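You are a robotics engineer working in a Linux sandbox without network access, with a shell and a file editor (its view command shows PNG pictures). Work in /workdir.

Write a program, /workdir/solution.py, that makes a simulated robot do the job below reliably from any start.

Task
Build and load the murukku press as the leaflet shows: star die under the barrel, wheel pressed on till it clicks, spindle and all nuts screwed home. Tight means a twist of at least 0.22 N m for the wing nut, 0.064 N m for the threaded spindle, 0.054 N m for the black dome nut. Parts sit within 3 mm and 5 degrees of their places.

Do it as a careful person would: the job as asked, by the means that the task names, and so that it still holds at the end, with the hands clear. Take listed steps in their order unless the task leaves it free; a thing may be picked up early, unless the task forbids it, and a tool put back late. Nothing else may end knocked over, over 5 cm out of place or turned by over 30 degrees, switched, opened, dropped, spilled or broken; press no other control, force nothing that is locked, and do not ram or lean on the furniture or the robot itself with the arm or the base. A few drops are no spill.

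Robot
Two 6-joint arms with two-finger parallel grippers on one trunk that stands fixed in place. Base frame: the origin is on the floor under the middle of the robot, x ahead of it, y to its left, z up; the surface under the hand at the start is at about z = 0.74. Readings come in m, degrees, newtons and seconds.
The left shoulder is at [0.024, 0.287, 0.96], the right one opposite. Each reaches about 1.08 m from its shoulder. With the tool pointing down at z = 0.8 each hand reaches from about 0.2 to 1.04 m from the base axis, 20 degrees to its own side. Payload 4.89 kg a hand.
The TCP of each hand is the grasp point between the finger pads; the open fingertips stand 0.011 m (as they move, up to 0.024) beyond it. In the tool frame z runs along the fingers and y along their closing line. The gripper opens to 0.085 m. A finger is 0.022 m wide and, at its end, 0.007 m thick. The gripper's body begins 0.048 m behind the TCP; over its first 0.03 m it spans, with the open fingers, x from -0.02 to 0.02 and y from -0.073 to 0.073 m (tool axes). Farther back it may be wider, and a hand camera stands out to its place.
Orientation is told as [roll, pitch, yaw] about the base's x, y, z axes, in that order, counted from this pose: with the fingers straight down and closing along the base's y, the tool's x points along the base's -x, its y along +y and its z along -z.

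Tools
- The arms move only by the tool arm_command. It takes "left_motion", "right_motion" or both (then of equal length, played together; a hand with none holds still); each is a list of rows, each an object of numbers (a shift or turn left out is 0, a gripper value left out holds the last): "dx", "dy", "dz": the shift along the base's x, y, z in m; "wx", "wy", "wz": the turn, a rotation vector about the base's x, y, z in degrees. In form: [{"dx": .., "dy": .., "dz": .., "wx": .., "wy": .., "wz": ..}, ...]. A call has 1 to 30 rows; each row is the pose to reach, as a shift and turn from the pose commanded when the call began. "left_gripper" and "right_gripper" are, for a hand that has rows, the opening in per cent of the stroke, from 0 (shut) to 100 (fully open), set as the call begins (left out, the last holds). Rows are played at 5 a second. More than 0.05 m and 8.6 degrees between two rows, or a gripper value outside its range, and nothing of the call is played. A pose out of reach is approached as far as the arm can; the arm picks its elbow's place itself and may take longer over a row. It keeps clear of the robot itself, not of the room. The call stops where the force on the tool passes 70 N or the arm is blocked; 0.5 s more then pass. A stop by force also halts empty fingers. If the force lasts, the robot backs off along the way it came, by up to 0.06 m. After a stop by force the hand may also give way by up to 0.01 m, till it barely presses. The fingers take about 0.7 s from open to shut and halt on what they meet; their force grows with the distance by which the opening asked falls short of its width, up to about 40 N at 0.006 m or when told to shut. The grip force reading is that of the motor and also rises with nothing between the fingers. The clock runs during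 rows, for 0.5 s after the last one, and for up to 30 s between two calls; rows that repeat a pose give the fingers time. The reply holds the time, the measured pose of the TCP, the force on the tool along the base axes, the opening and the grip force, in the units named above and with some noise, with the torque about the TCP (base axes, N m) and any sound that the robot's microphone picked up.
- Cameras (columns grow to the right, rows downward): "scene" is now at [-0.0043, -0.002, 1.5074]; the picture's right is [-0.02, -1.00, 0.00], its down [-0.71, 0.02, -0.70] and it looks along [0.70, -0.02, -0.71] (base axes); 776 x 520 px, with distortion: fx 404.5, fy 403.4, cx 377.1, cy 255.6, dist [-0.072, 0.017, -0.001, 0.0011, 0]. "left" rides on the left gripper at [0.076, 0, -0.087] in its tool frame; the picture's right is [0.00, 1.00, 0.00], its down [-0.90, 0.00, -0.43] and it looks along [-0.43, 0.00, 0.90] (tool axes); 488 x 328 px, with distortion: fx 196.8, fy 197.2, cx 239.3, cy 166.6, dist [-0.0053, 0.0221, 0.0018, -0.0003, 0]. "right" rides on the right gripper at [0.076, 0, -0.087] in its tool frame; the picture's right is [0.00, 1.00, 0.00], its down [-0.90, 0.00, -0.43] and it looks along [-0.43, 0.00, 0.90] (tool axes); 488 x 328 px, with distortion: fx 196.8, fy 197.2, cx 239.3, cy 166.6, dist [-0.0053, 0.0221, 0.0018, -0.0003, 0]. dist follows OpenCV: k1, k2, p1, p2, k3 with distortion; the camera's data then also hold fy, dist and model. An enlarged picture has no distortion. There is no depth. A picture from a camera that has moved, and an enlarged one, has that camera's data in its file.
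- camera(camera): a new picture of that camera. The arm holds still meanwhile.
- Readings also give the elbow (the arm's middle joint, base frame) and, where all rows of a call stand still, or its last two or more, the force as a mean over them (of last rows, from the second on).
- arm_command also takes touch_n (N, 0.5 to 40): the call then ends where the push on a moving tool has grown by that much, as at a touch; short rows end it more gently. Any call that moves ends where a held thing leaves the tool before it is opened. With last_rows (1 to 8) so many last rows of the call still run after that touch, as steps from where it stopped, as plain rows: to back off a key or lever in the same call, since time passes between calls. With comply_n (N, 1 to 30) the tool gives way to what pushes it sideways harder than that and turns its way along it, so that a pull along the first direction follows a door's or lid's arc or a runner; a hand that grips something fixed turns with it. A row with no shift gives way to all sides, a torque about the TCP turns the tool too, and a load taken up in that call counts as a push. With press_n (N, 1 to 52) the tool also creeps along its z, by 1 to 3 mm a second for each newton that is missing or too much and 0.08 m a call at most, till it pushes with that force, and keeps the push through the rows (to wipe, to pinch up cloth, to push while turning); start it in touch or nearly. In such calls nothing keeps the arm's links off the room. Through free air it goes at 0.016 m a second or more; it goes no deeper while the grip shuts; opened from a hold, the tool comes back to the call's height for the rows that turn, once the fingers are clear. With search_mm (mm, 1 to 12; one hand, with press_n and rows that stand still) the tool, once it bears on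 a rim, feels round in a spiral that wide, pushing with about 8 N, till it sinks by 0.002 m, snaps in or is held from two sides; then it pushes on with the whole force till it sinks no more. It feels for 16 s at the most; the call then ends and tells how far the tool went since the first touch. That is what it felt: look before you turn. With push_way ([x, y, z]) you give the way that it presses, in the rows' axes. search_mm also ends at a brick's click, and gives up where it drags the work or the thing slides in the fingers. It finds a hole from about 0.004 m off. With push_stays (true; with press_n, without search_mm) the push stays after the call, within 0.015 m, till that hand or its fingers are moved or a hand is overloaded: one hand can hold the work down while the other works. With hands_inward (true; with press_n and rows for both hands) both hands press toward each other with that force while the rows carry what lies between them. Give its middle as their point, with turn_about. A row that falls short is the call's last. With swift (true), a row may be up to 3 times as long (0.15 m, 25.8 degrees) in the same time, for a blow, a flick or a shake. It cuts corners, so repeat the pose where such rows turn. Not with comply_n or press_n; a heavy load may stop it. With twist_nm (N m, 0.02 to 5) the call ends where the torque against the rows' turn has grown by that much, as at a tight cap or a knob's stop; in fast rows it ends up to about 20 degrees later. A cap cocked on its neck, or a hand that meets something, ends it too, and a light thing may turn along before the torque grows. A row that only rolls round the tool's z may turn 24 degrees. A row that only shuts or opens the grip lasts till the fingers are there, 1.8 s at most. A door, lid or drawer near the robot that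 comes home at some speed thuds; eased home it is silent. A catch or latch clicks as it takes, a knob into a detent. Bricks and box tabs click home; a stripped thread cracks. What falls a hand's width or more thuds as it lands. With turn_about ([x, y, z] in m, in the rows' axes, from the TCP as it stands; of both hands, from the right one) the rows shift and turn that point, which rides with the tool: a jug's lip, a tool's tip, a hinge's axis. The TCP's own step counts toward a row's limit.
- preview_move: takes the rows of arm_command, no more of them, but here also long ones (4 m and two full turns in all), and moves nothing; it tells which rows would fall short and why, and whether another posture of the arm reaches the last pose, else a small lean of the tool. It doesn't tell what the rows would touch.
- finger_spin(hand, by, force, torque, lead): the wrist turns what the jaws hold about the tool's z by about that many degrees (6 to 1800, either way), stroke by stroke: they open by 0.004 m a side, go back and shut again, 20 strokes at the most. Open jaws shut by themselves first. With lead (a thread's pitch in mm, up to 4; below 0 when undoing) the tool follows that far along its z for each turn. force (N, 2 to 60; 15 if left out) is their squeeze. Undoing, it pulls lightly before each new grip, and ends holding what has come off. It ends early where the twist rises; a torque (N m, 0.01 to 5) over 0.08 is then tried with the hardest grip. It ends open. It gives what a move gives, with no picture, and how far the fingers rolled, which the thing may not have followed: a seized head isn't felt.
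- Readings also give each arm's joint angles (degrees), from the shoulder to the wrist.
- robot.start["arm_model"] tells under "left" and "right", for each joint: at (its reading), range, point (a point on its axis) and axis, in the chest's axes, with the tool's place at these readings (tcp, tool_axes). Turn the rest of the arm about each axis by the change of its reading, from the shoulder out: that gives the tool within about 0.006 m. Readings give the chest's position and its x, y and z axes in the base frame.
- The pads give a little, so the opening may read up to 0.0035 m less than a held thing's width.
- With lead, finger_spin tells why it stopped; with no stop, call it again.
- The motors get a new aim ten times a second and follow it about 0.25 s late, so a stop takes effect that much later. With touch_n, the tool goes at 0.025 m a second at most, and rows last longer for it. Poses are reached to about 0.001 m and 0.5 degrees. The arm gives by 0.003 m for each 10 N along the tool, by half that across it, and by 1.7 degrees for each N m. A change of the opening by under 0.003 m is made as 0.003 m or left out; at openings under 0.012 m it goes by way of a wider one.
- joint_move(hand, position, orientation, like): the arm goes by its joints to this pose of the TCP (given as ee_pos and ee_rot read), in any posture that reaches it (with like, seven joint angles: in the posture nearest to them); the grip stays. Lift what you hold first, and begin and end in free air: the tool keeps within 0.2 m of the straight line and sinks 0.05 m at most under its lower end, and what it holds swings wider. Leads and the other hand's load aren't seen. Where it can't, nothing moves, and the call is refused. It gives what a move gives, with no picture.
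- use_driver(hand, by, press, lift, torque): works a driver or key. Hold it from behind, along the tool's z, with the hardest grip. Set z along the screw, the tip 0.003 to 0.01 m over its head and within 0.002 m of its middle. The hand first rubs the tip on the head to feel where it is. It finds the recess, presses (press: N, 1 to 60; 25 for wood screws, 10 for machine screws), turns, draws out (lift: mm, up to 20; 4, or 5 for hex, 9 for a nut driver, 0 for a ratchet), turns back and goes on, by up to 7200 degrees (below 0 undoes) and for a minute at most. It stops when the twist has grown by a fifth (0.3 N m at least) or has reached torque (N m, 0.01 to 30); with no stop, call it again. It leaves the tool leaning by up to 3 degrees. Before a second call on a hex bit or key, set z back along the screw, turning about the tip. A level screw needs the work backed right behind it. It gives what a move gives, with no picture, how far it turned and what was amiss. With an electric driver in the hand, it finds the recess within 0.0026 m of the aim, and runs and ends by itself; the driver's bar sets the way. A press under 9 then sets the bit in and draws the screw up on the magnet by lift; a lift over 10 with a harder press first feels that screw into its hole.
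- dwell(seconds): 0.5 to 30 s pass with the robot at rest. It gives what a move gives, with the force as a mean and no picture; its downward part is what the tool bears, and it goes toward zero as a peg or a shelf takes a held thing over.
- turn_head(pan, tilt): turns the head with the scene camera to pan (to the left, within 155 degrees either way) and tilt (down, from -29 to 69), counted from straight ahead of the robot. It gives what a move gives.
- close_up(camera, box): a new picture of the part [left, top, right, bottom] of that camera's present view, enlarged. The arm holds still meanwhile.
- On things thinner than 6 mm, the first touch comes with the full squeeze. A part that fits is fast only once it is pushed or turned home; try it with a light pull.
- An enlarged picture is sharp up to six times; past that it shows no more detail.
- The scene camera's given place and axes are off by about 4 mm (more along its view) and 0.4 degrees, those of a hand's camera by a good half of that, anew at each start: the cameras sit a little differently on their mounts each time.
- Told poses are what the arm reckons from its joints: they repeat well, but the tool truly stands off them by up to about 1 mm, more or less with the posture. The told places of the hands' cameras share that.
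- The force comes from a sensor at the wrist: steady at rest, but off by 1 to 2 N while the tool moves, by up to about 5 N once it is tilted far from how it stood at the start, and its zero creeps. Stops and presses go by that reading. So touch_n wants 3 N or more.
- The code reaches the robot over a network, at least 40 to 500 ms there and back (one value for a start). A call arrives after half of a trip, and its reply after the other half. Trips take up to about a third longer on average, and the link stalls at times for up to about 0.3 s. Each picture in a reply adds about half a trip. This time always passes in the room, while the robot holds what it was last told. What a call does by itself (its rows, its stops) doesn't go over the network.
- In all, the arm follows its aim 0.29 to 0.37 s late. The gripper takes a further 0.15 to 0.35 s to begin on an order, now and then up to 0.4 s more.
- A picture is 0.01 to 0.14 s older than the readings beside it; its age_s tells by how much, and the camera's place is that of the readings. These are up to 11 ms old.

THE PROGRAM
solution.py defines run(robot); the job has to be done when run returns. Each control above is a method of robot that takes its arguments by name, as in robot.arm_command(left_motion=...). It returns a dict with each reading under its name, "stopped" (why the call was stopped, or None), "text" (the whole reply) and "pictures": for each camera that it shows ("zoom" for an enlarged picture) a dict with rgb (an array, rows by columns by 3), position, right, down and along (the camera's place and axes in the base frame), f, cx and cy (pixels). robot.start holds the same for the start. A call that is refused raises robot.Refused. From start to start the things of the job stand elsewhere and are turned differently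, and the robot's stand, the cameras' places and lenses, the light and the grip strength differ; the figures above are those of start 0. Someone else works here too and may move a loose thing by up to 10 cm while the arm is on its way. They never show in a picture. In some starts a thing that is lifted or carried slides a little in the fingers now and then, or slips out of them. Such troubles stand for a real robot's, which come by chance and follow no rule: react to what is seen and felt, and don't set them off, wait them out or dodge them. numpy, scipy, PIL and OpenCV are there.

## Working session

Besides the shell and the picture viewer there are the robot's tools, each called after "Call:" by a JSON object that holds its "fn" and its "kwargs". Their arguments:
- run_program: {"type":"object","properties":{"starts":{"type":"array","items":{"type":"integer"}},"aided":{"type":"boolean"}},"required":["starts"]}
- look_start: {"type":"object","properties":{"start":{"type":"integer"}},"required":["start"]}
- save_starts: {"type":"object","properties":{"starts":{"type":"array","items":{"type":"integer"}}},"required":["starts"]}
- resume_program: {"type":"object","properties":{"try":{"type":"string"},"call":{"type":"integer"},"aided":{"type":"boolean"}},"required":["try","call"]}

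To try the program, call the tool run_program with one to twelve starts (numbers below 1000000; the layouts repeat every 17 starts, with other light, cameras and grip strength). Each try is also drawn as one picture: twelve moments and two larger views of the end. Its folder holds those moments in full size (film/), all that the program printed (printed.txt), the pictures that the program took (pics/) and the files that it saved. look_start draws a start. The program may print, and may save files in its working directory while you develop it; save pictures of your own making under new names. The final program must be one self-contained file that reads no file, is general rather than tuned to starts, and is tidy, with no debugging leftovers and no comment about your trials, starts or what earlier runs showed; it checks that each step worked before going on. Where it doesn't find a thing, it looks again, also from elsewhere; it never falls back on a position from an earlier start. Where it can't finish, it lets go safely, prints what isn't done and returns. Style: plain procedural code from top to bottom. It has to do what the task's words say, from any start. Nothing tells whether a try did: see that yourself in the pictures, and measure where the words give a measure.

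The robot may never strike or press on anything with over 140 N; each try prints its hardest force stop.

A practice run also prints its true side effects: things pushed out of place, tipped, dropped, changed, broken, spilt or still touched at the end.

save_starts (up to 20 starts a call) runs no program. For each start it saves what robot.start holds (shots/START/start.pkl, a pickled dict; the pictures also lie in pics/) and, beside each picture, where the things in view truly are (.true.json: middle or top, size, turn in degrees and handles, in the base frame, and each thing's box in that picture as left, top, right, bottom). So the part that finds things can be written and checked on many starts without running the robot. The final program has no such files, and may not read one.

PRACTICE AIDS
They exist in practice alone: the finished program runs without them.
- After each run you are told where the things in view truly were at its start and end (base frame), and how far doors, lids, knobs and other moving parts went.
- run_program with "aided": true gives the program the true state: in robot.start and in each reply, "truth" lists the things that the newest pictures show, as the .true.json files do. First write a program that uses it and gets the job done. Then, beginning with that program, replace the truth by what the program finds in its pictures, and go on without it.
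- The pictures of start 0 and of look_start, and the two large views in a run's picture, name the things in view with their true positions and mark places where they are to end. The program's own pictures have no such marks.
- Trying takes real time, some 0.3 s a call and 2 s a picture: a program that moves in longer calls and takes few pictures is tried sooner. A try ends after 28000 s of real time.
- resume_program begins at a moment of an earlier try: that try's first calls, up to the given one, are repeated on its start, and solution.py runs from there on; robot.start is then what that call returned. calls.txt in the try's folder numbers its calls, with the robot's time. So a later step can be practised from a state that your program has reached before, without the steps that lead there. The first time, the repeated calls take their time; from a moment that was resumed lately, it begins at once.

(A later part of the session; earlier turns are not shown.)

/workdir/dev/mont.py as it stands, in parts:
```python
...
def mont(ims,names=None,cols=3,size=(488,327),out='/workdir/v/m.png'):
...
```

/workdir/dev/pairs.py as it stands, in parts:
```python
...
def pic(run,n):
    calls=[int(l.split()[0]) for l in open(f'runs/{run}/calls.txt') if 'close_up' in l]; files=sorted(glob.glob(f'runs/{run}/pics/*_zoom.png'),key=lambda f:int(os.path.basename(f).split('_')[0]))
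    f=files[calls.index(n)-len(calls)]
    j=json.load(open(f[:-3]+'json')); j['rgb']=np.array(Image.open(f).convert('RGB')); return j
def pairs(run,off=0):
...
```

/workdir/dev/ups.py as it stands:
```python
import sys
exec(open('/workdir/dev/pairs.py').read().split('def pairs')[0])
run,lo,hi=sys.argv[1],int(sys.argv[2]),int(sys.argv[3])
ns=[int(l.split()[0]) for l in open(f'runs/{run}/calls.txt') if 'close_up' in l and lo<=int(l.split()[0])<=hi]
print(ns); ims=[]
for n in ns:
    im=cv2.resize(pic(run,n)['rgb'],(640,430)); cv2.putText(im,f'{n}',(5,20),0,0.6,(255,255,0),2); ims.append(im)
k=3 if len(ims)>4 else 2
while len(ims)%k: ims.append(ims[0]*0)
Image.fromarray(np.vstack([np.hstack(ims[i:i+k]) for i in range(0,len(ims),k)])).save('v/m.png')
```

View /workdir/runs/056_start79/film.png

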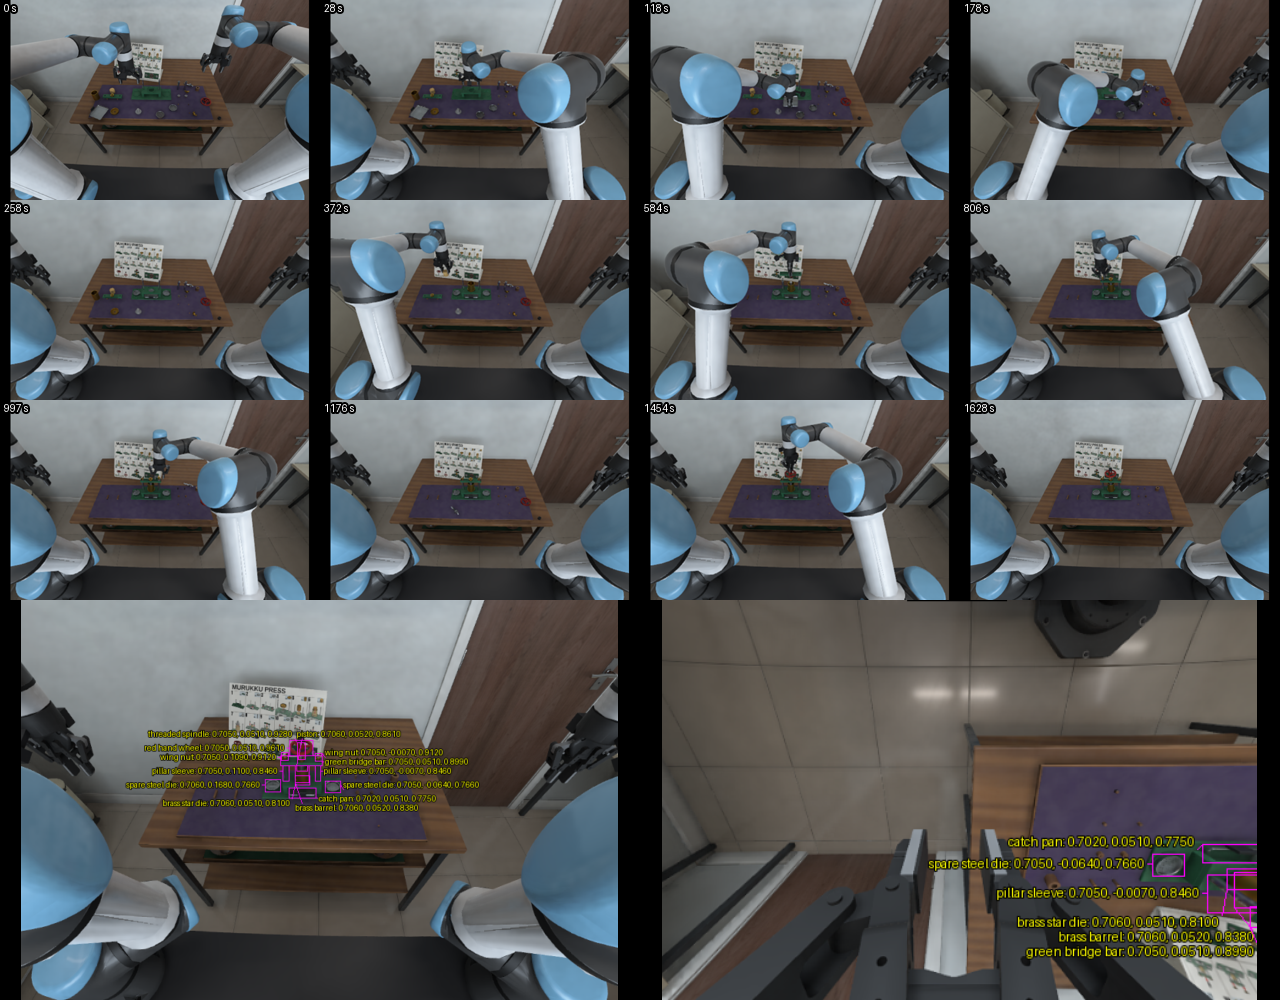

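```bash
cd /workdir && sed -n 608,659p runs/056_start79/calls.txt | tr '\n' ';'; echo; python3 dev/ups.py 056_start79 610 659; cat runs/056_start79/printed.txt
```

```text
608 1507.1 s arm_command;609 1509.3 s arm_command;610 1511.6 s arm_command;611 1513.8 s arm_command;612 1516.0 s arm_command;613 1518.3 s arm_command;614 1520.5 s arm_command;615 1522.8 s arm_command;616 1525.0 s arm_command;617 1527.2 s arm_command;618 1529.4 s arm_command;619 1531.7 s arm_command;620 1536.9 s arm_command;621 1538.3 s arm_command;622 1540.5 s arm_command;623 1542.8 s arm_command;624 1545.0 s arm_command;625 1547.2 s arm_command;626 1549.6 s arm_command;627 1551.8 s arm_command;628 1554.1 s arm_command;629 1556.3 s arm_command;630 1558.5 s arm_command;631 1560.7 s arm_command;632 1563.0 s arm_command;633 1565.3 s arm_command;634 1567.5 s arm_command;635 1569.7 s arm_command;636 1571.9 s arm_command;637 1574.2 s arm_command;638 1579.4 s arm_command;639 1581.0 s arm_command;640 1583.2 s arm_command;641 1585.5 s arm_command;642 1587.7 s arm_command;643 1589.9 s arm_command;644 1592.2 s arm_command;645 1594.4 s arm_command;646 1596.6 s arm_command;647 1598.8 s arm_command;648 1601.1 s arm_command;649 1603.3 s arm_command;650 1605.5 s arm_command;651 1607.7 s arm_command;652 1610.0 s arm_command;653 1612.2 s arm_command;654 1614.4 s arm_command;655 1616.7 s arm_command;656 1618.7 s arm_command;657 1620.1 s arm_command;658 1621.4 s arm_command;659 1627.8 s arm_command;
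[]
Trouble: the dome nut doesn't get tight.
Stopped because the dome nut doesn't get tight. Not fitted: dome nut.Traceback (most recent call last):
  File "/workdir/dev/ups.py", line 10, in <module>
    Image.fromarray(np.vstack([np.hstack(ims[i:i+k]) for i in range(0,len(ims),k)])).save('v/m.png')
                    ~~~~~~~~~^^^^^^^^^^^^^^^^^^^^^^^^^^^^^^^^^^^^^^^^^^^^^^^^^^^^^^
    return _nx.concatenate(arrs, 0, dtype=dtype, casting=casting)
           ~~~~~~~~~~~~~~~^^^^^^^^^^^^^^^^^^^^^^^^^^^^^^^^^^^^^^^
ValueError: need at least one array to concatenate
```

View /workdir/v/m.png

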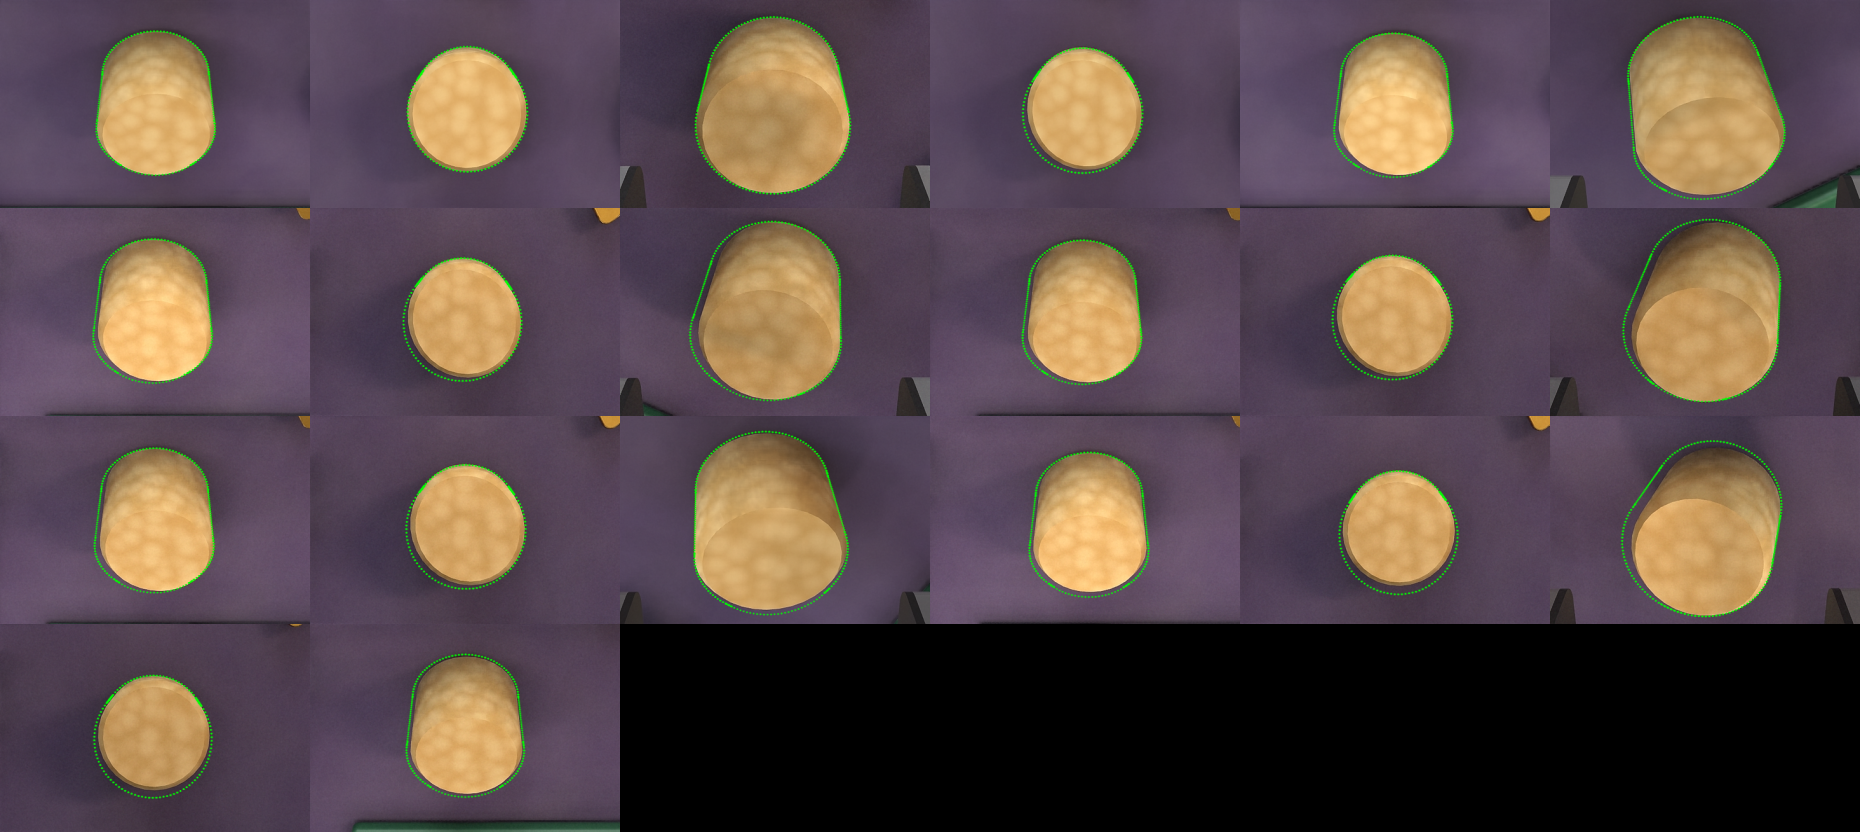

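```bash
cd /workdir && awk '$1>=560 && $1<=607' runs/056_start79/calls.txt | tr '\n' ';' | sed 's/arm_command/a/g'; echo; python3 dev/ups.py 056_start79 555 659; grep -h "twist" runs/049_start*/log.txt | wc -l; for s in 53 54 56 57 58 60 64 65 67; do echo -n "$s: "; sed -n '/===== dome nut/,$p' runs/049_start$s/log.txt | grep " twist " | awk '{printf "%s:%s ",$3,$4}'; echo; done
```

```text
560 1354.4 s a;561 1354.6 s close_up;562 1356.4 s a;563 1356.5 s close_up;564 1374.2 s a;565 1374.4 s close_up;566 1377.8 s a;567 1379.5 s a;568 1379.7 s close_up;569 1381.8 s a;570 1388.7 s a;571 1390.8 s a;572 1391.0 s close_up;573 1394.0 s a;574 1395.7 s a;575 1401.3 s a;576 1403.0 s a;577 1404.6 s a;578 1405.8 s a;579 1408.6 s a;580 1410.0 s a;581 1411.3 s a;582 1411.6 s close_up;583 1414.5 s a;584 1416.1 s a;585 1421.8 s a;586 1423.4 s a;587 1425.0 s a;588 1426.3 s a;589 1433.9 s a;590 1439.4 s a;591 1444.4 s a;592 1449.0 s a;593 1453.9 s a;594 1458.5 s a;595 1463.3 s a;596 1467.9 s a;597 1472.8 s a;598 1477.4 s a;599 1482.0 s a;600 1486.7 s a;601 1490.3 s a;602 1494.5 s a;603 1496.0 s a;604 1498.2 s a;605 1500.4 s a;606 1502.6 s a;607 1504.9 s a;
[561, 563, 565, 568, 572, 582]
598
53: 2149:0.25 2168:0.51 
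54: 2149:0.16 2169:0.33 
56: 2149:0.38 2169:0.17 
57: 2149:0.39 2168:0.15 
58: 2149:0.26 2169:0.12 
60: 2149:0.12 2168:0.30 
64: 2149:0.39 2168:0.17 
65: 2149:0.24 2168:0.45 
67: 2149:0.09 2169:0.21 
```

View /workdir/v/m.png

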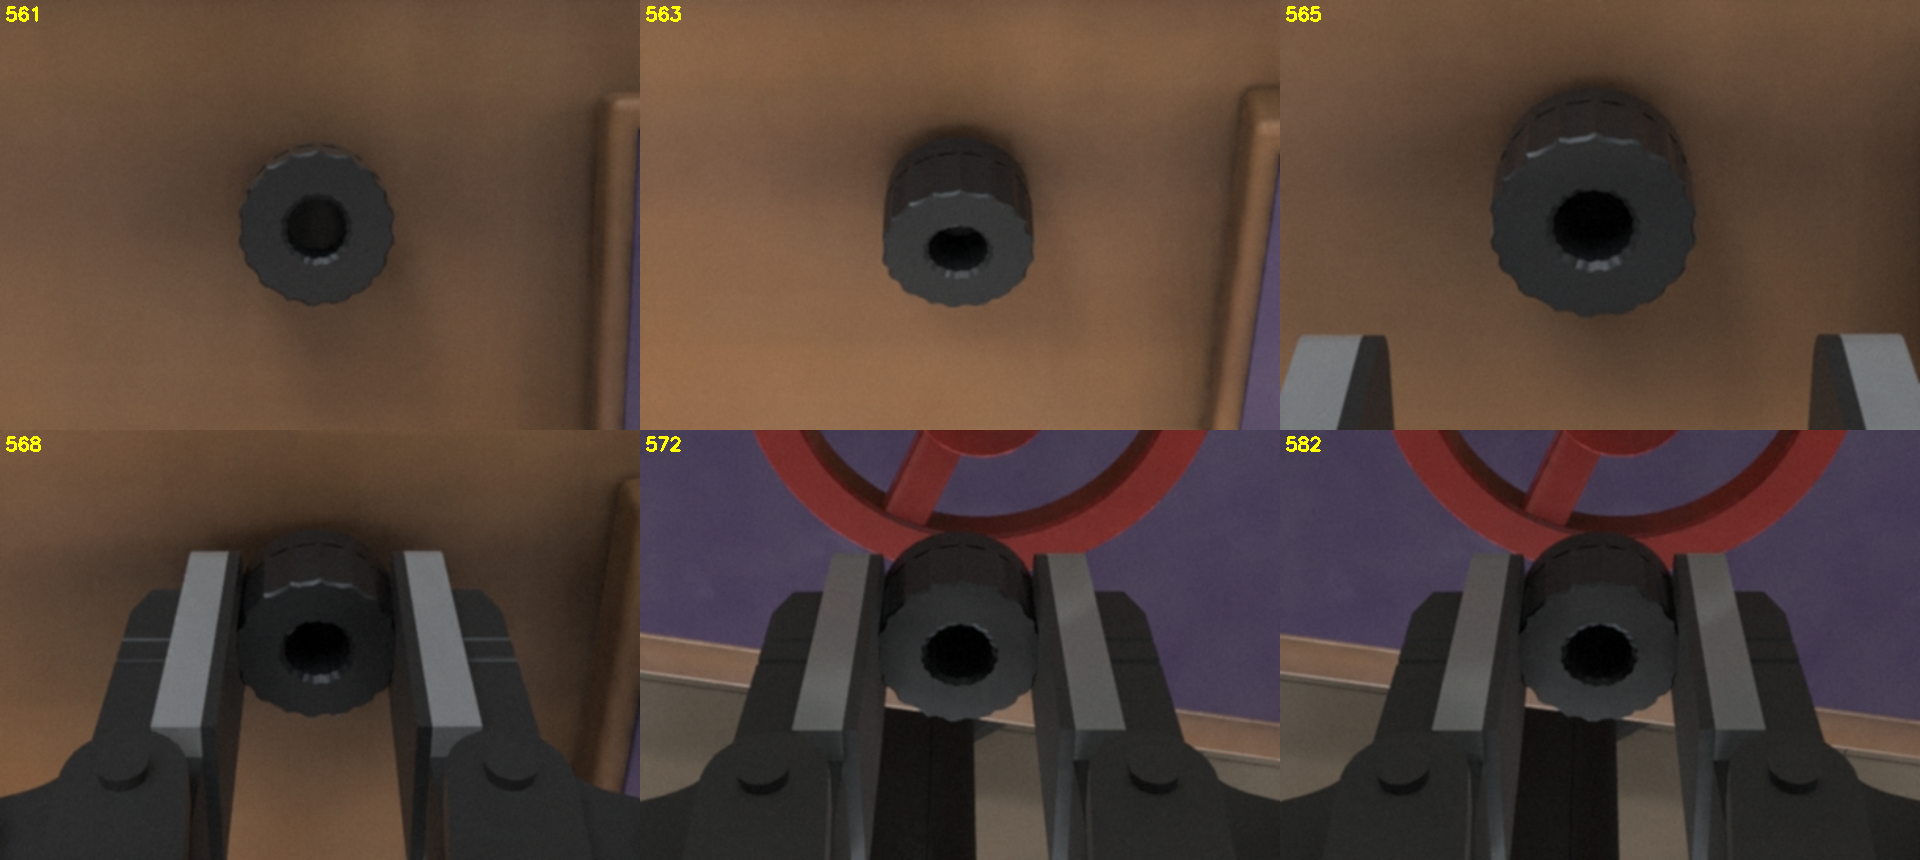

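```bash
cd /workdir && cat dev/pairs.py | head -30; grep close_up runs/056_start83/calls.txt | awk '{printf "%s(%d) ",$1,$2}'; echo; for r in runs/*start11 runs/*start28 runs/*start45; do [ -f $r/log.txt ] && echo $r && grep "inspect dome" $r/log.txt | cut -c1-150; done
```

```text
exec(open('/workdir/dev/lib.py').read())
import re,os
from PIL import Image
def pic(run,n):
    calls=[int(l.split()[0]) for l in open(f'runs/{run}/calls.txt') if 'close_up' in l]; files=sorted(glob.glob(f'runs/{run}/pics/*_zoom.png'),key=lambda f:int(os.path.basename(f).split('_')[0]))
    f=files[calls.index(n)-len(calls)]
    j=json.load(open(f[:-3]+'json')); j['rgb']=np.array(Image.open(f).convert('RGB')); return j
def pairs(run,off=0):
    st=sorted(glob.glob(f'runs/{run}/state_*.pkl'))[0]; c=SimpleNamespace(**pickle.load(open(st,'rb'))); last=None; hand='left'; w=0
    for l in open(f'runs/{run}/log.txt'):
        m=re.search(r'> arm ([lr]) .* w ([\d.]+)',l)
        if m: hand={'l':'left','r':'right'}[m[1]]; w=float(m[2])*MM
        m=re.match(r'\[(\d+)\|.*locate in_fingers (.*?) \[(.*?)\] tilt (\S+) dir (\S+) yaw (\S+)',l)
        if m:
            n=int(m[1])+off; name=m[2].replace('die','steel die') if m[2]=='die' else m[2]
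            p=np.array(m[3].split(),float); tilt,d,yaw=map(float,m.groups()[3:6])
            z=(turn(Z,d)@turn(Y,tilt))[:3,2]; h=turn(Z,yaw)[:3,0]; side=np.cross(Z,h); x=unit(np.cross(side,z)); x*=np.sign(x@h)
            T=shift(*p*MM); T[:3,:3]=np.c_[x,np.cross(z,x),z]
            v=make_view(pic(run,n),c.lens[hand]); tool=v['eye']@inverse(CAMERA@c.lens[hand]); v['blocks']=gripper_blocks(tool,w)
            prev=last; last=(name,v,c.base@T,tool,n)
        if ' slid ' in l and prev and prev[0]==last[0]: yield prev,last,l
def offset(before,after,shape,pose,point):
    scale=max(0.3*MM/pixel_size(before,point),1)
    mask=cv2.dilate(covered(before,[(shape,pose)]),disc(before,point,2*MM))>cv2.dilate(covered(before,before['blocks']),disc(before,point,3*MM))
    k=after['f']/before['f']; M=np.c_[np.eye(2)*k,after['centre']-k*before['centre']]
    after=after|{'tone':cv2.warpAffine(after['tone'],M,before['rgb'].shape[1::-1],flags=cv2.WARP_INVERSE_MAP|cv2.INTER_LINEAR,borderMode=cv2.BORDER_REPLICATE)}
    a,b=edge_field(before,scale),edge_field(after,scale)
    a*=cv2.resize(mask.astype(np.float32),a.shape[1::-1])[...,None]
    R=15; s=cv2.matchTemplate(np.pad(b,((R,R),(R,R),(0,0))),a,cv2.TM_CCORR)/np.sum(a*a)
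    i=np.unravel_index(s.argmax(),s.shape)
1(0) 2(0) 4(2) 5(2) 8(6) 10(7) 12(9) 13(9) 15(12) 16(12) 19(18) 20(18) 22(21) 23(21) 25(24) 27(27) 29(32) 31(34) 34(43) 36(46) 38(51) 40(53) 42(88) 44(90) 46(94) 49(99) 52(107) 63(131) 65(134) 67(137) 69(139) 71(148) 74(153) 77(158) 83(168) 85(171) 87(175) 89(177) 91(197) 92(197) 94(199) 95(200) 98(206) 99(206) 101(208) 102(208) 104(233) 106(234) 109(250) 112(255) 115(261) 121(272) 123(275) 125(281) 127(282) 130(297) 133(302) 136(308) 143(327) 145(330) 147(333) 149(335) 151(340) 154(346) 157(353) 163(363) 165(365) 167(368) 169(370) 171(376) 181(389) 185(400) 198(417) 200(418) 202(423) 204(425) 206(429) 209(434) 212(440) 219(451) 221(453) 224(462) 226(464) 229(481) 232(485) 235(490) 242(505) 244(506) 247(515) 249(516) 251(523) 254(527) 261(540) 262(540) 264(542) 265(543) 268(548) 269(549) 271(551) 272(551) 274(573) 276(574) 279(616) 282(621) 289(638) 291(640) 294(654) 297(659) 304(672) 305(672) 307(674) 308(674) 311(680) 312(680) 314(683) 315(683) 317(701) 319(703) 321(710) 324(715) 330(723) 332(725) 334(727) 336(728) 339(745) 340(745) 342(747) 343(747) 346(753) 347(753) 349(756) 350(756) 352(771) 354(773) 357(793) 359(795) 362(805) 364(807) 366(809) 368(811) 370(824) 372(826) 374(834) 377(839) 380(843) 388(865) 390(867) 392(868) 394(870) 396(882) 398(884) 401(902) 402(903) 404(905) 405(905) 408(911) 409(911) 411(914) 412(914) 414(930) 416(932) 419(950) 421(952) 424(962) 426(964) 428(967) 430(969) 432(983) 434(985) 437(1022) 438(1022) 440(1024) 441(1024) 444(1030) 445(1030) 447(1033) 448(1033) 450(1049) 452(1051) 455(1070) 457(1072) 460(1082) 462(1083) 464(1086) 466(1088) 468(1101) 470(1103) 473(1139) 474(1139) 476(1142) 477(1142) 480(1148) 481(1148) 483(1151) 484(1151) 486(1168) 488(1170) 491(1189) 493(1191) 496(1201) 498(1203)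 500(1205) 502(1207) 504(1219) 506(1221) 
runs/024_start11
runs/028_start28
runs/029_start45
[651|1483s]  locate inspect dome nut [-213.3 -469.8    4. ] tilt 179.6 dir 148 yaw -0 share 0.53 moved 17.1mm 179.6deg 1.4s
[651|1483s]  locate inspect dome nut [-213.3 -469.8    4. ] tilt 179.9 dir 52 yaw -0 share 0.52 moved 0.1mm 0.0deg 0.1s
[666|1550s]  locate inspect dome nut [-147.8 -110.2   10.8] tilt 91.4 dir 140 yaw -130 share 0.49 moved 14.3mm 91.4deg 1.5s
[666|1550s]  locate inspect dome nut [-148.8 -104.2    2.3] tilt 32.8 dir -174 yaw -83 share 0.38 moved 6.2mm 32.9deg 2.5s
[682|1606s]  locate inspect dome nut [-199.3 -193.9   -1. ] tilt 1.4 dir -27 yaw -0 share 0.62 moved 1.4mm 1.4deg 1.0s
[682|1606s]  locate inspect dome nut [-199.1 -194.    -0.7] tilt 0.1 dir -128 yaw -0 share 0.60 moved 0.1mm 0.0deg 0.1s
```

View /workdir/runs/056_start83/film.png

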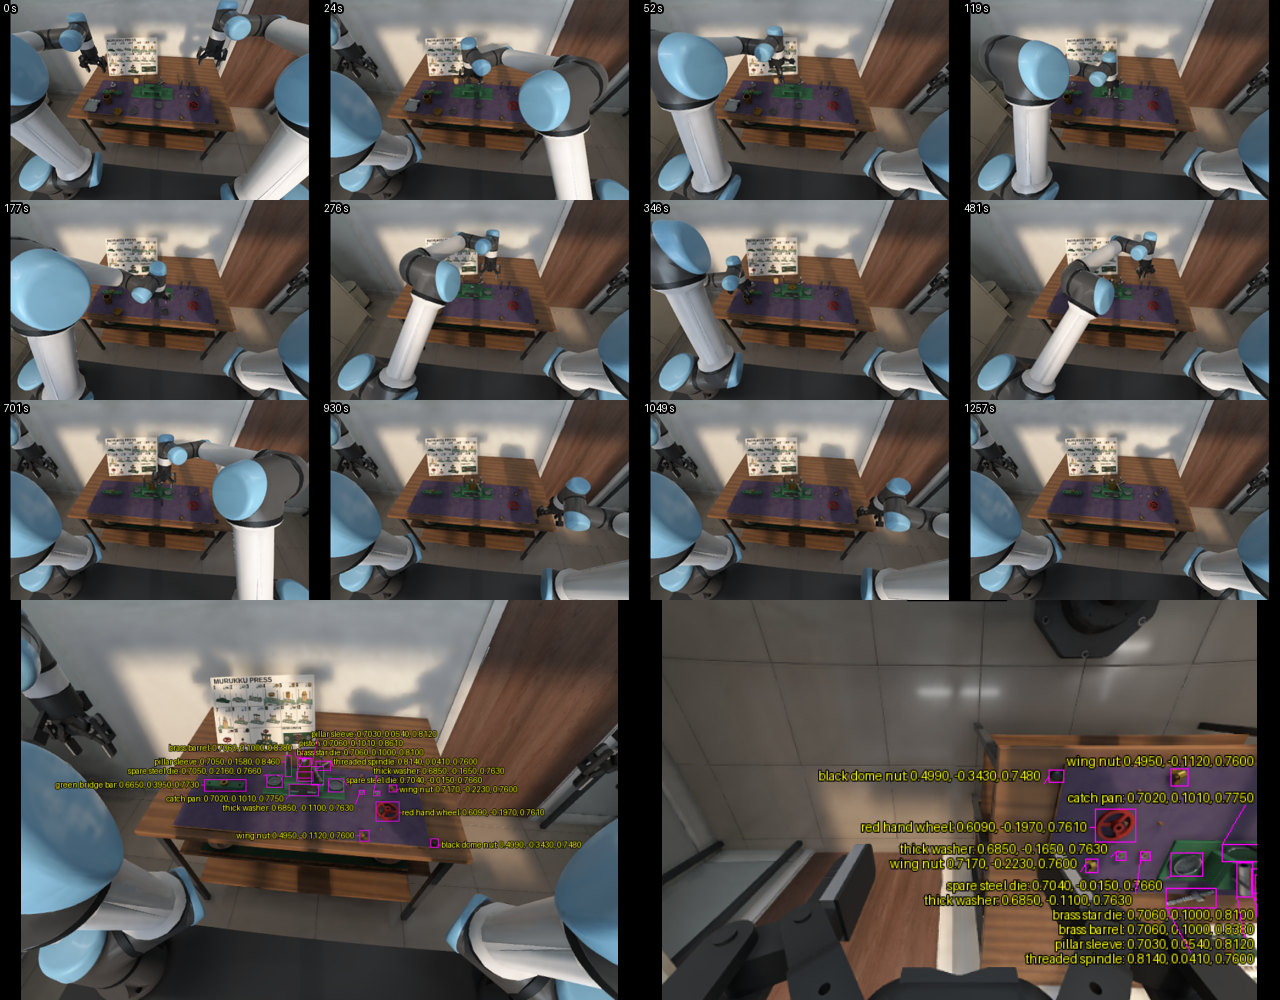

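```bash
cd /workdir && cat > dev/pk.py <<'E'
import sys
exec(open('/workdir/dev/pairs.py').read().split('def pairs')[0])
sys.path.insert(0,'/workdir/dev'); from mont import mont
run=sys.argv[1]; ns=list(map(int,sys.argv[2:]))
mont([pic(run,n)['rgb'] for n in ns],ns,cols=4,size=(440,295))
E
python3 dev/pk.py 056_start83 294 297 319 321 324 330 332 334 336 352 354 357 359 362 364 366 368 370 372 374 377 380 388 390 392 394 396 398
```

```text
(no output)
```

View /workdir/v/m.png

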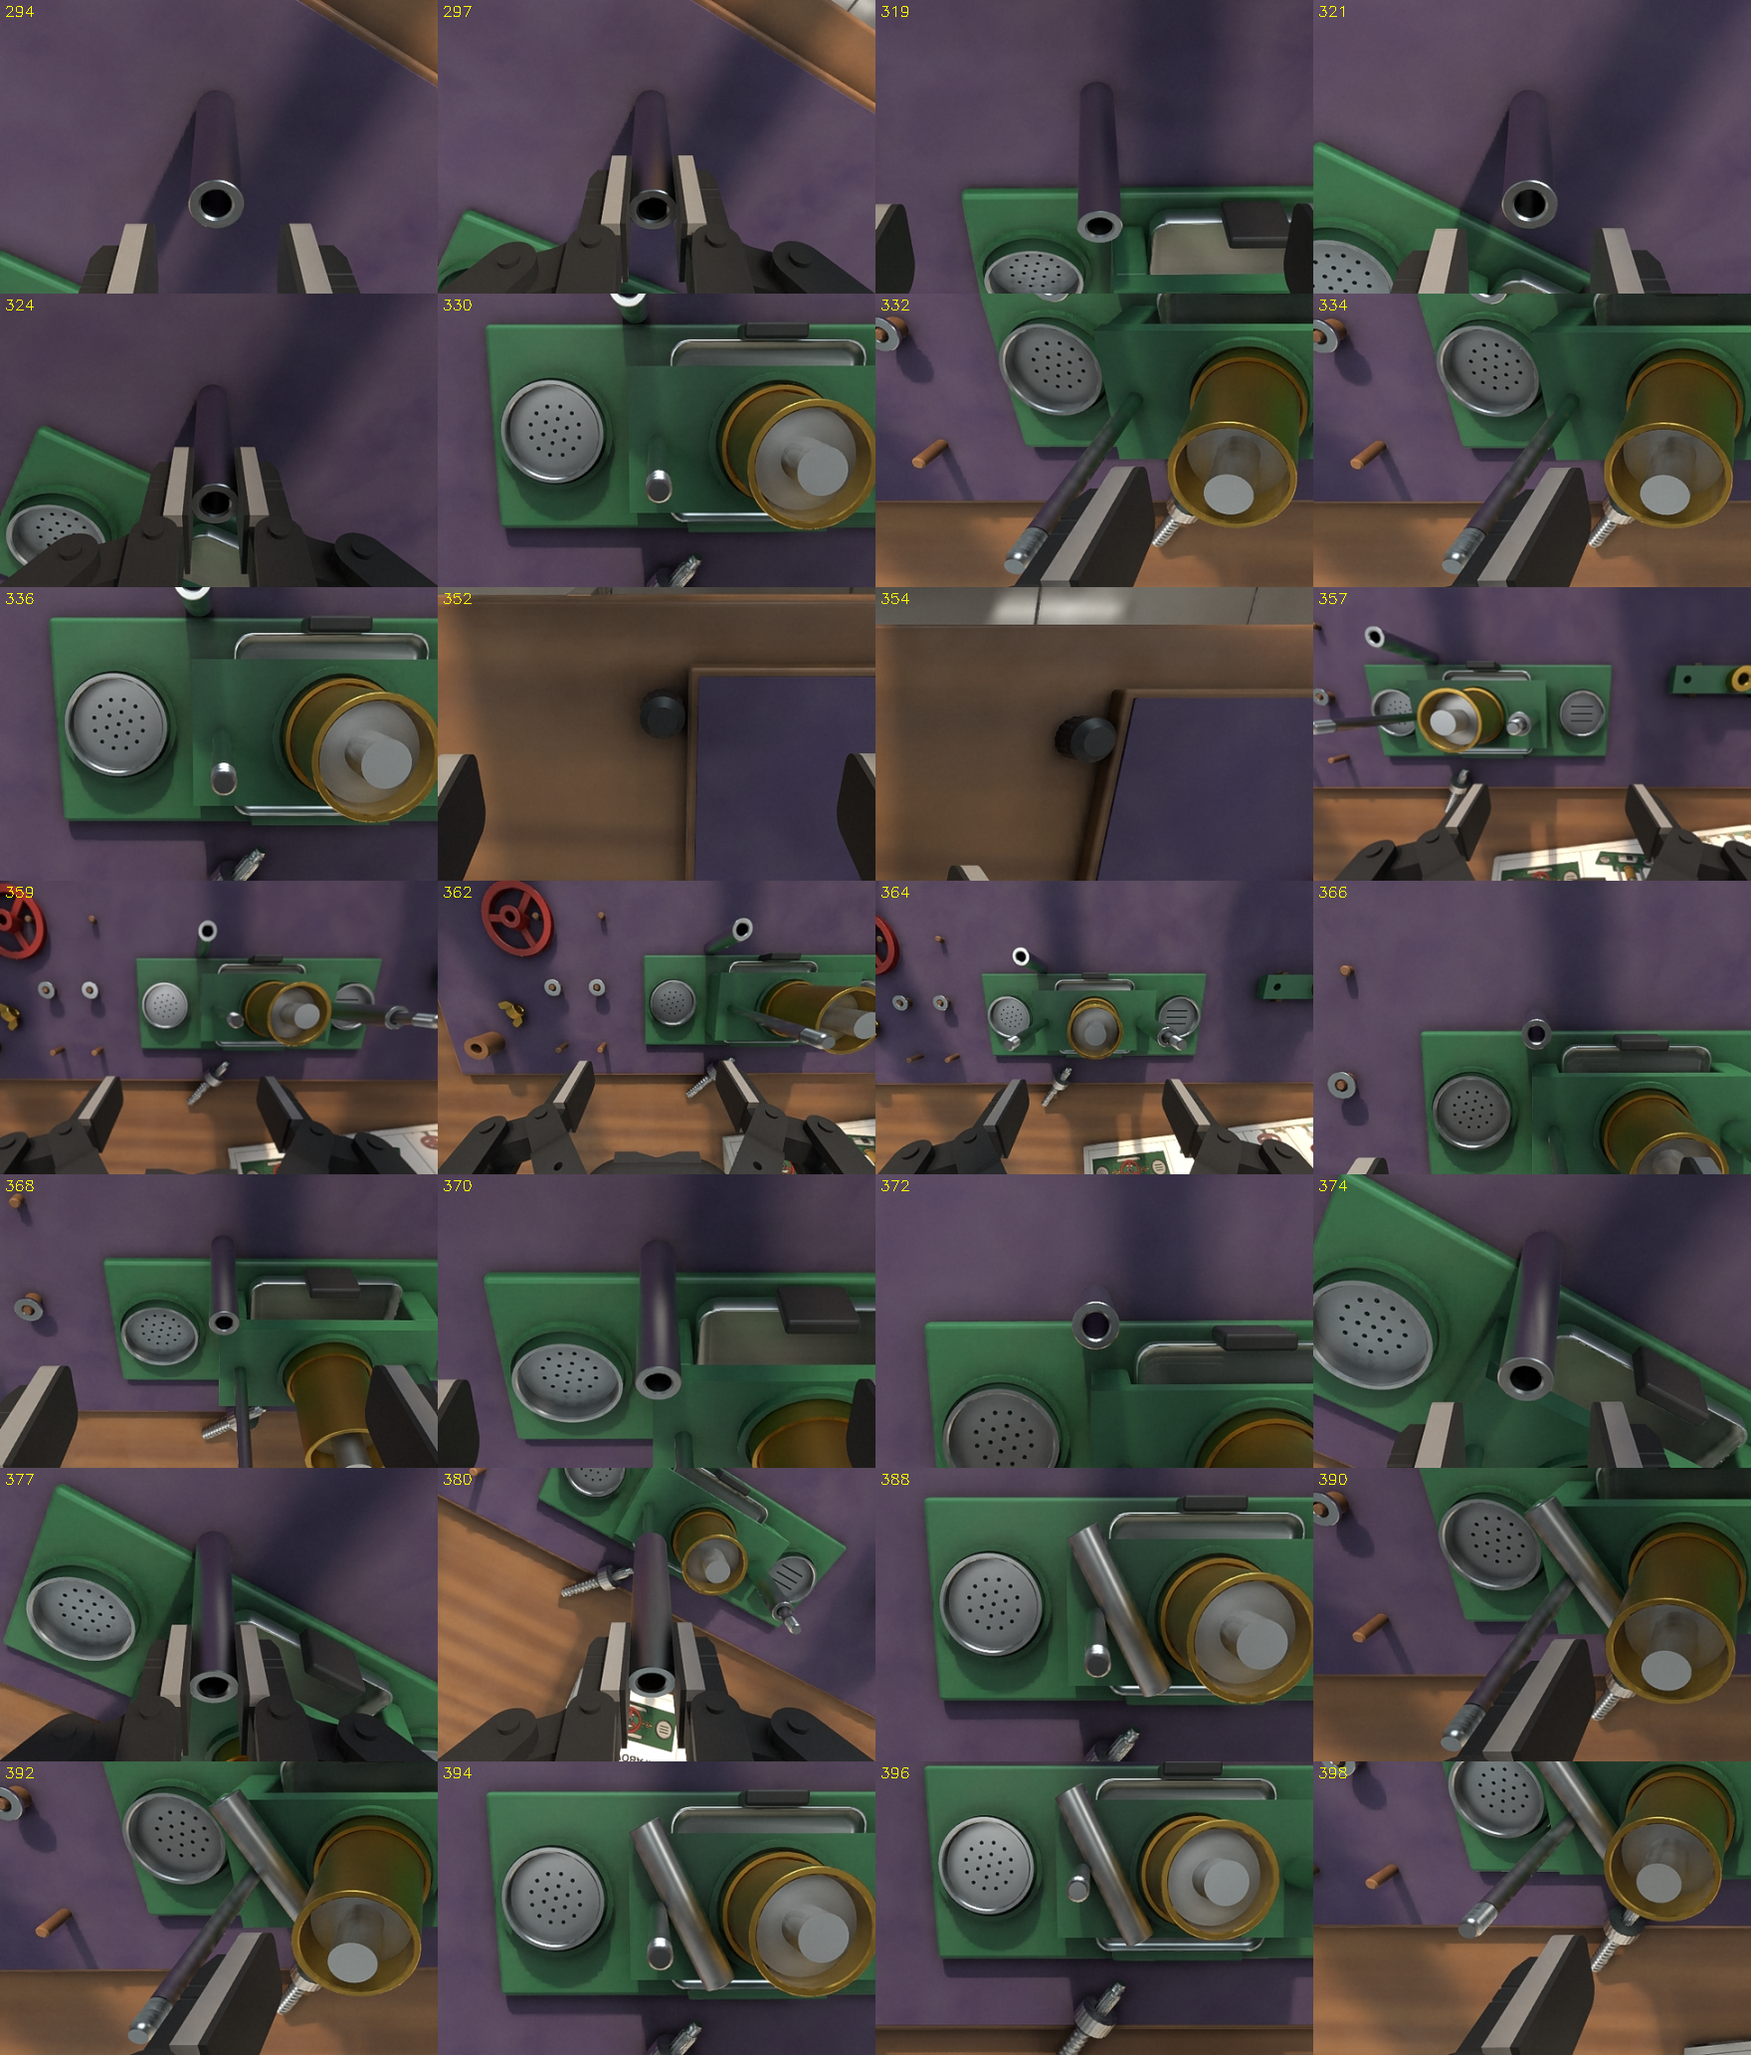

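```bash
cd /workdir && awk '$1>=374 && $1<=390' runs/056_start83/calls.txt | tr '\n' ';' | sed 's/arm_command/a/g'; echo; awk '$1>=249 && $1<=330' runs/056_start83/calls.txt | tr '\n' ';' | sed 's/arm_command/a/g;s/close_up/C/g;s/ s / /g'; echo; echo; cat runs/056_start69/calls.txt | awk '$1>=40' | tr '\n' ';' | sed 's/arm_command/a/g;s/close_up/C/g;s/ s / /g;s/dwell/d/g' | cut -c1-3800; python3 dev/pk.py 056_start83 229 232 235 242 244 247 249 251 254 274 276 279 282 289 291 317
```

```text
374 834.6 s close_up;375 837.7 s a;376 839.2 s a;377 839.2 s close_up;378 841.1 s a;379 843.7 s a;380 843.8 s close_up;381 846.5 s a;382 848.4 s a;383 851.4 s a;384 860.1 s a;385 861.8 s a;386 863.4 s a;387 865.6 s a;388 865.7 s close_up;389 867.4 s a;390 867.5 s close_up;
249 516.6 C;250 523.3 a;251 523.4 C;252 526.5 a;253 527.8 a;254 527.8 C;255 529.7 a;256 531.4 a;257 532.6 a;258 534.3 a;259 538.4 a;260 540.3 a;261 540.4 C;262 540.5 C;263 542.8 a;264 542.9 C;265 543.0 C;266 546.1 a;267 548.9 a;268 548.9 C;269 549.0 C;270 551.6 a;271 551.6 C;272 551.7 C;273 573.0 a;274 573.1 C;275 574.7 a;276 574.7 C;277 609.8 a;278 616.5 a;279 616.5 C;280 619.7 a;281 620.9 a;282 621.0 C;283 622.9 a;284 628.1 a;285 631.0 a;286 632.9 a;287 634.6 a;288 638.4 a;289 638.4 C;290 640.2 a;291 640.2 C;292 650.5 a;293 654.6 a;294 654.7 C;295 657.8 a;296 659.1 a;297 659.1 C;298 661.0 a;299 662.7 a;300 664.2 a;301 665.9 a;302 670.0 a;303 671.9 a;304 672.0 C;305 672.0 C;306 674.4 a;307 674.5 C;308 674.5 C;309 677.7 a;310 680.4 a;311 680.5 C;312 680.6 C;313 683.1 a;314 683.2 C;315 683.3 C;316 701.5 a;317 701.5 C;318 703.1 a;319 703.2 C;320 710.5 a;321 710.6 C;322 713.8 a;323 715.2 a;324 715.3 C;325 717.2 a;326 718.7 a;327 720.2 a;328 721.9 a;329 723.8 a;330 723.9 C;

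40 62.0 C;41 97.0 a;42 97.2 C;43 99.0 a;44 99.2 C;45 106.1 a;46 106.3 C;47 108.1 a;48 108.3 C;49 116.1 a;50 121.2 a;51 121.4 C;52 124.8 a;53 126.3 a;54 127.5 d;55 128.7 d;56 129.8 d;57 131.0 d;58 132.2 d;59 133.4 d;60 134.6 d;61 136.0 a;62 137.9 a;63 143.1 a;64 146.4 a;65 146.6 C;66 148.4 a;67 148.6 C;68 155.6 a;69 155.7 C;70 157.6 a;71 157.7 C;72 175.8 a;73 175.9 C;74 177.7 a;75 177.9 C;76 186.1 a;77 186.2 C;78 189.7 a;79 191.3 a;80 191.5 C;81 193.7 a;82 198.5 a;83 198.7 C;84 203.4 a;85 206.3 a;86 208.0 a;87 209.9 a;88 212.0 a;89 212.2 C;90 214.0 a;91 214.2 C;92 219.0 a;93 219.2 C;94 222.6 a;95 224.2 a;96 224.4 C;97 226.6 a;98 231.6 a;99 231.8 C;100 234.1 a;101 235.8 a;102 240.4 a;103 245.4 a;104 248.3 a;105 249.8 a;106 251.7 a;107 253.8 a;108 254.0 C;109 255.8 a;110 256.0 C;111 260.9 a;112 261.0 C;113 264.5 a;114 266.1 a;115 266.3 C;116 268.5 a;117 273.1 a;118 273.2 C;119 279.1 a;120 280.9 a;121 282.3 a;122 284.2 a;123 285.8 a;124 287.5 a;125 289.8 a;126 292.3 a;127 298.0 a;128 298.2 C;129 300.6 a;130 300.8 C;131 304.1 a;132 304.2 C;133 306.2 a;134 306.4 C;135 328.6 a;136 328.8 C;137 332.2 a;138 334.4 a;139 334.6 C;140 336.7 a;141 342.3 a;142 342.5 C;143 345.3 a;144 347.2 a;145 348.6 a;146 350.5 a;147 354.9 a;148 355.1 C;149 358.4 a;150 358.6 C;151 363.8 a;152 367.4 a;153 367.6 C;154 369.4 a;155 369.6 C;156 392.0 a;157 392.2 C;158 395.6 a;159 398.0 a;160 398.2 C;161 400.3 a;162 404.1 a;163 404.2 C;164 407.1 a;165 408.9 a;166 410.4 a;167 412.2 a;168 416.6 a;169 416.8 C;170 419.6 a;171 419.8 C;172 423.6 a;173 423.8 C;174 425.8 a;175 426.0 C;176 436.9 a;177 441.4 a;178 441.6 C;179 444.4 a;180 445.8 a;181 447.4 a;182 450.0 a;183 450.1 C;184 451.9 a;185 452.1 C;186 459.4 a;187 459.6 C;188 463.0 a;189 465.2 a;190 465.4 C;191 467.5 a;192 471.6 a;193 471.8 C;194 474.7 a;195 476.6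 a;196 478.0 a;197 479.9 a;198 483.8 a;199 484.0 C;200 486.4 a;201 486.6 C;202 490.6 a;203 490.8 C;204 492.8 a;205 493.0 C;206 512.7 a;207 512.9 C;208 516.3 a;209 518.5 a;210 518.7 C;211 520.8 a;212 528.5 a;213 531.0 a;214 534.3 a;215 535.8 a;216 537.6 a;217 543.6 a;218 547.2 a;219 547.4 C;220 549.2 a;221 549.4 C;222 557.8 a;223 558.0 C;224 561.4 a;225 563.8 a;226 564.0 C;227 566.1 a;228 571.8 a;229 572.0 C;230 574.9 a;231 577.0 a;232 578.5 a;233 580.3 a;234 583.3 a;235 583.5 C;236 585.5 a;237 585.6 C;238 592.2 a;239 595.3 a;240 595.5 C;241 595.8 C;242 598.6 a;243 598.8 C;244 599.1 C;245 603.1 a;246 606.4 a;247 606.6 C;248 606.9 C;249 609.5 a;250 609.7 C;251 610.0 C;252 636.5 a;253 636.7 C;254 638.7 a;255 638.9 C;256 649.2 a;257 653.7 a;258 653.9 C;259 657.3 a;260 659.4 a;261 660.6 d;262 661.8 d;263 663.0 d;264 664.1 d;265 665.3 d;266 666.5 d;267 667.7 d;268 667.9 C;269 670.0 a;270 677.0 a;271 678.2 d;272 679.4 d;273 680.6 d;274 681.8 d;275 682.9 d;276 684.1 d;277 684.3 C;278 687.2 a;279 689.3 a;280 690.5 d;281 691.6 d;282 692.8 d;283 694.0 d;284 695.2 d;285 696.4 d;286 698.0 a;287 699.5 a;288 701.4 a;289 703.1 a;290 703.3 C;291 705.3 a;292 705.5 C;293 707.6 a;294 707.8 C;295 710.5 a;296 710.6 C;297 726.4 a;298 726.6 C;299 726.8 C;300 729.5 a;301 729.6 C;302 729.9 C;303 733.9 a;304 737.2 a;305 737.4 C;306 737.7 C;307 740.3 a;308 740.5 C;309 740.8 C;310 768.9 a;311 773.9 a;312 774.0 C;313 777.3 a;314 777.5 C;315 782.8 a;316 787.6 a;317 787.8 C;318 790.1 a;319 790.3 C;320 792.5 a;321 792.7 C;322 794.5 a;323 794.7 C;324 812.0 a;325 812.2 C;326 814.5 a;327 814.7 C;328 832.5 a;329 832.6 C;330 834.4 a;331 834.6 C;332 856.3 a;333 859.8 a;334 860.0 C;335 860.3 C;336 862.7 a;337 862.9 C;338 863.1 C;339 865.5 a;340 865.7 C;341 866.0 C;342 871.0 a;343 874.8 a;344 875.0 C;345 875.2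 C;346 877.6 a;347 877.8 C;348 878.1 C;349 880.7 a;350 880.9 C;351 881.2 C;352 915.9 a;353 918.4 a;354 918.6 C;355 918.9 C;356 921.5 a;357 921.7 C;358 922.0 C;359 926.2 a;360 929.5 a;361 929.7 C;3
```

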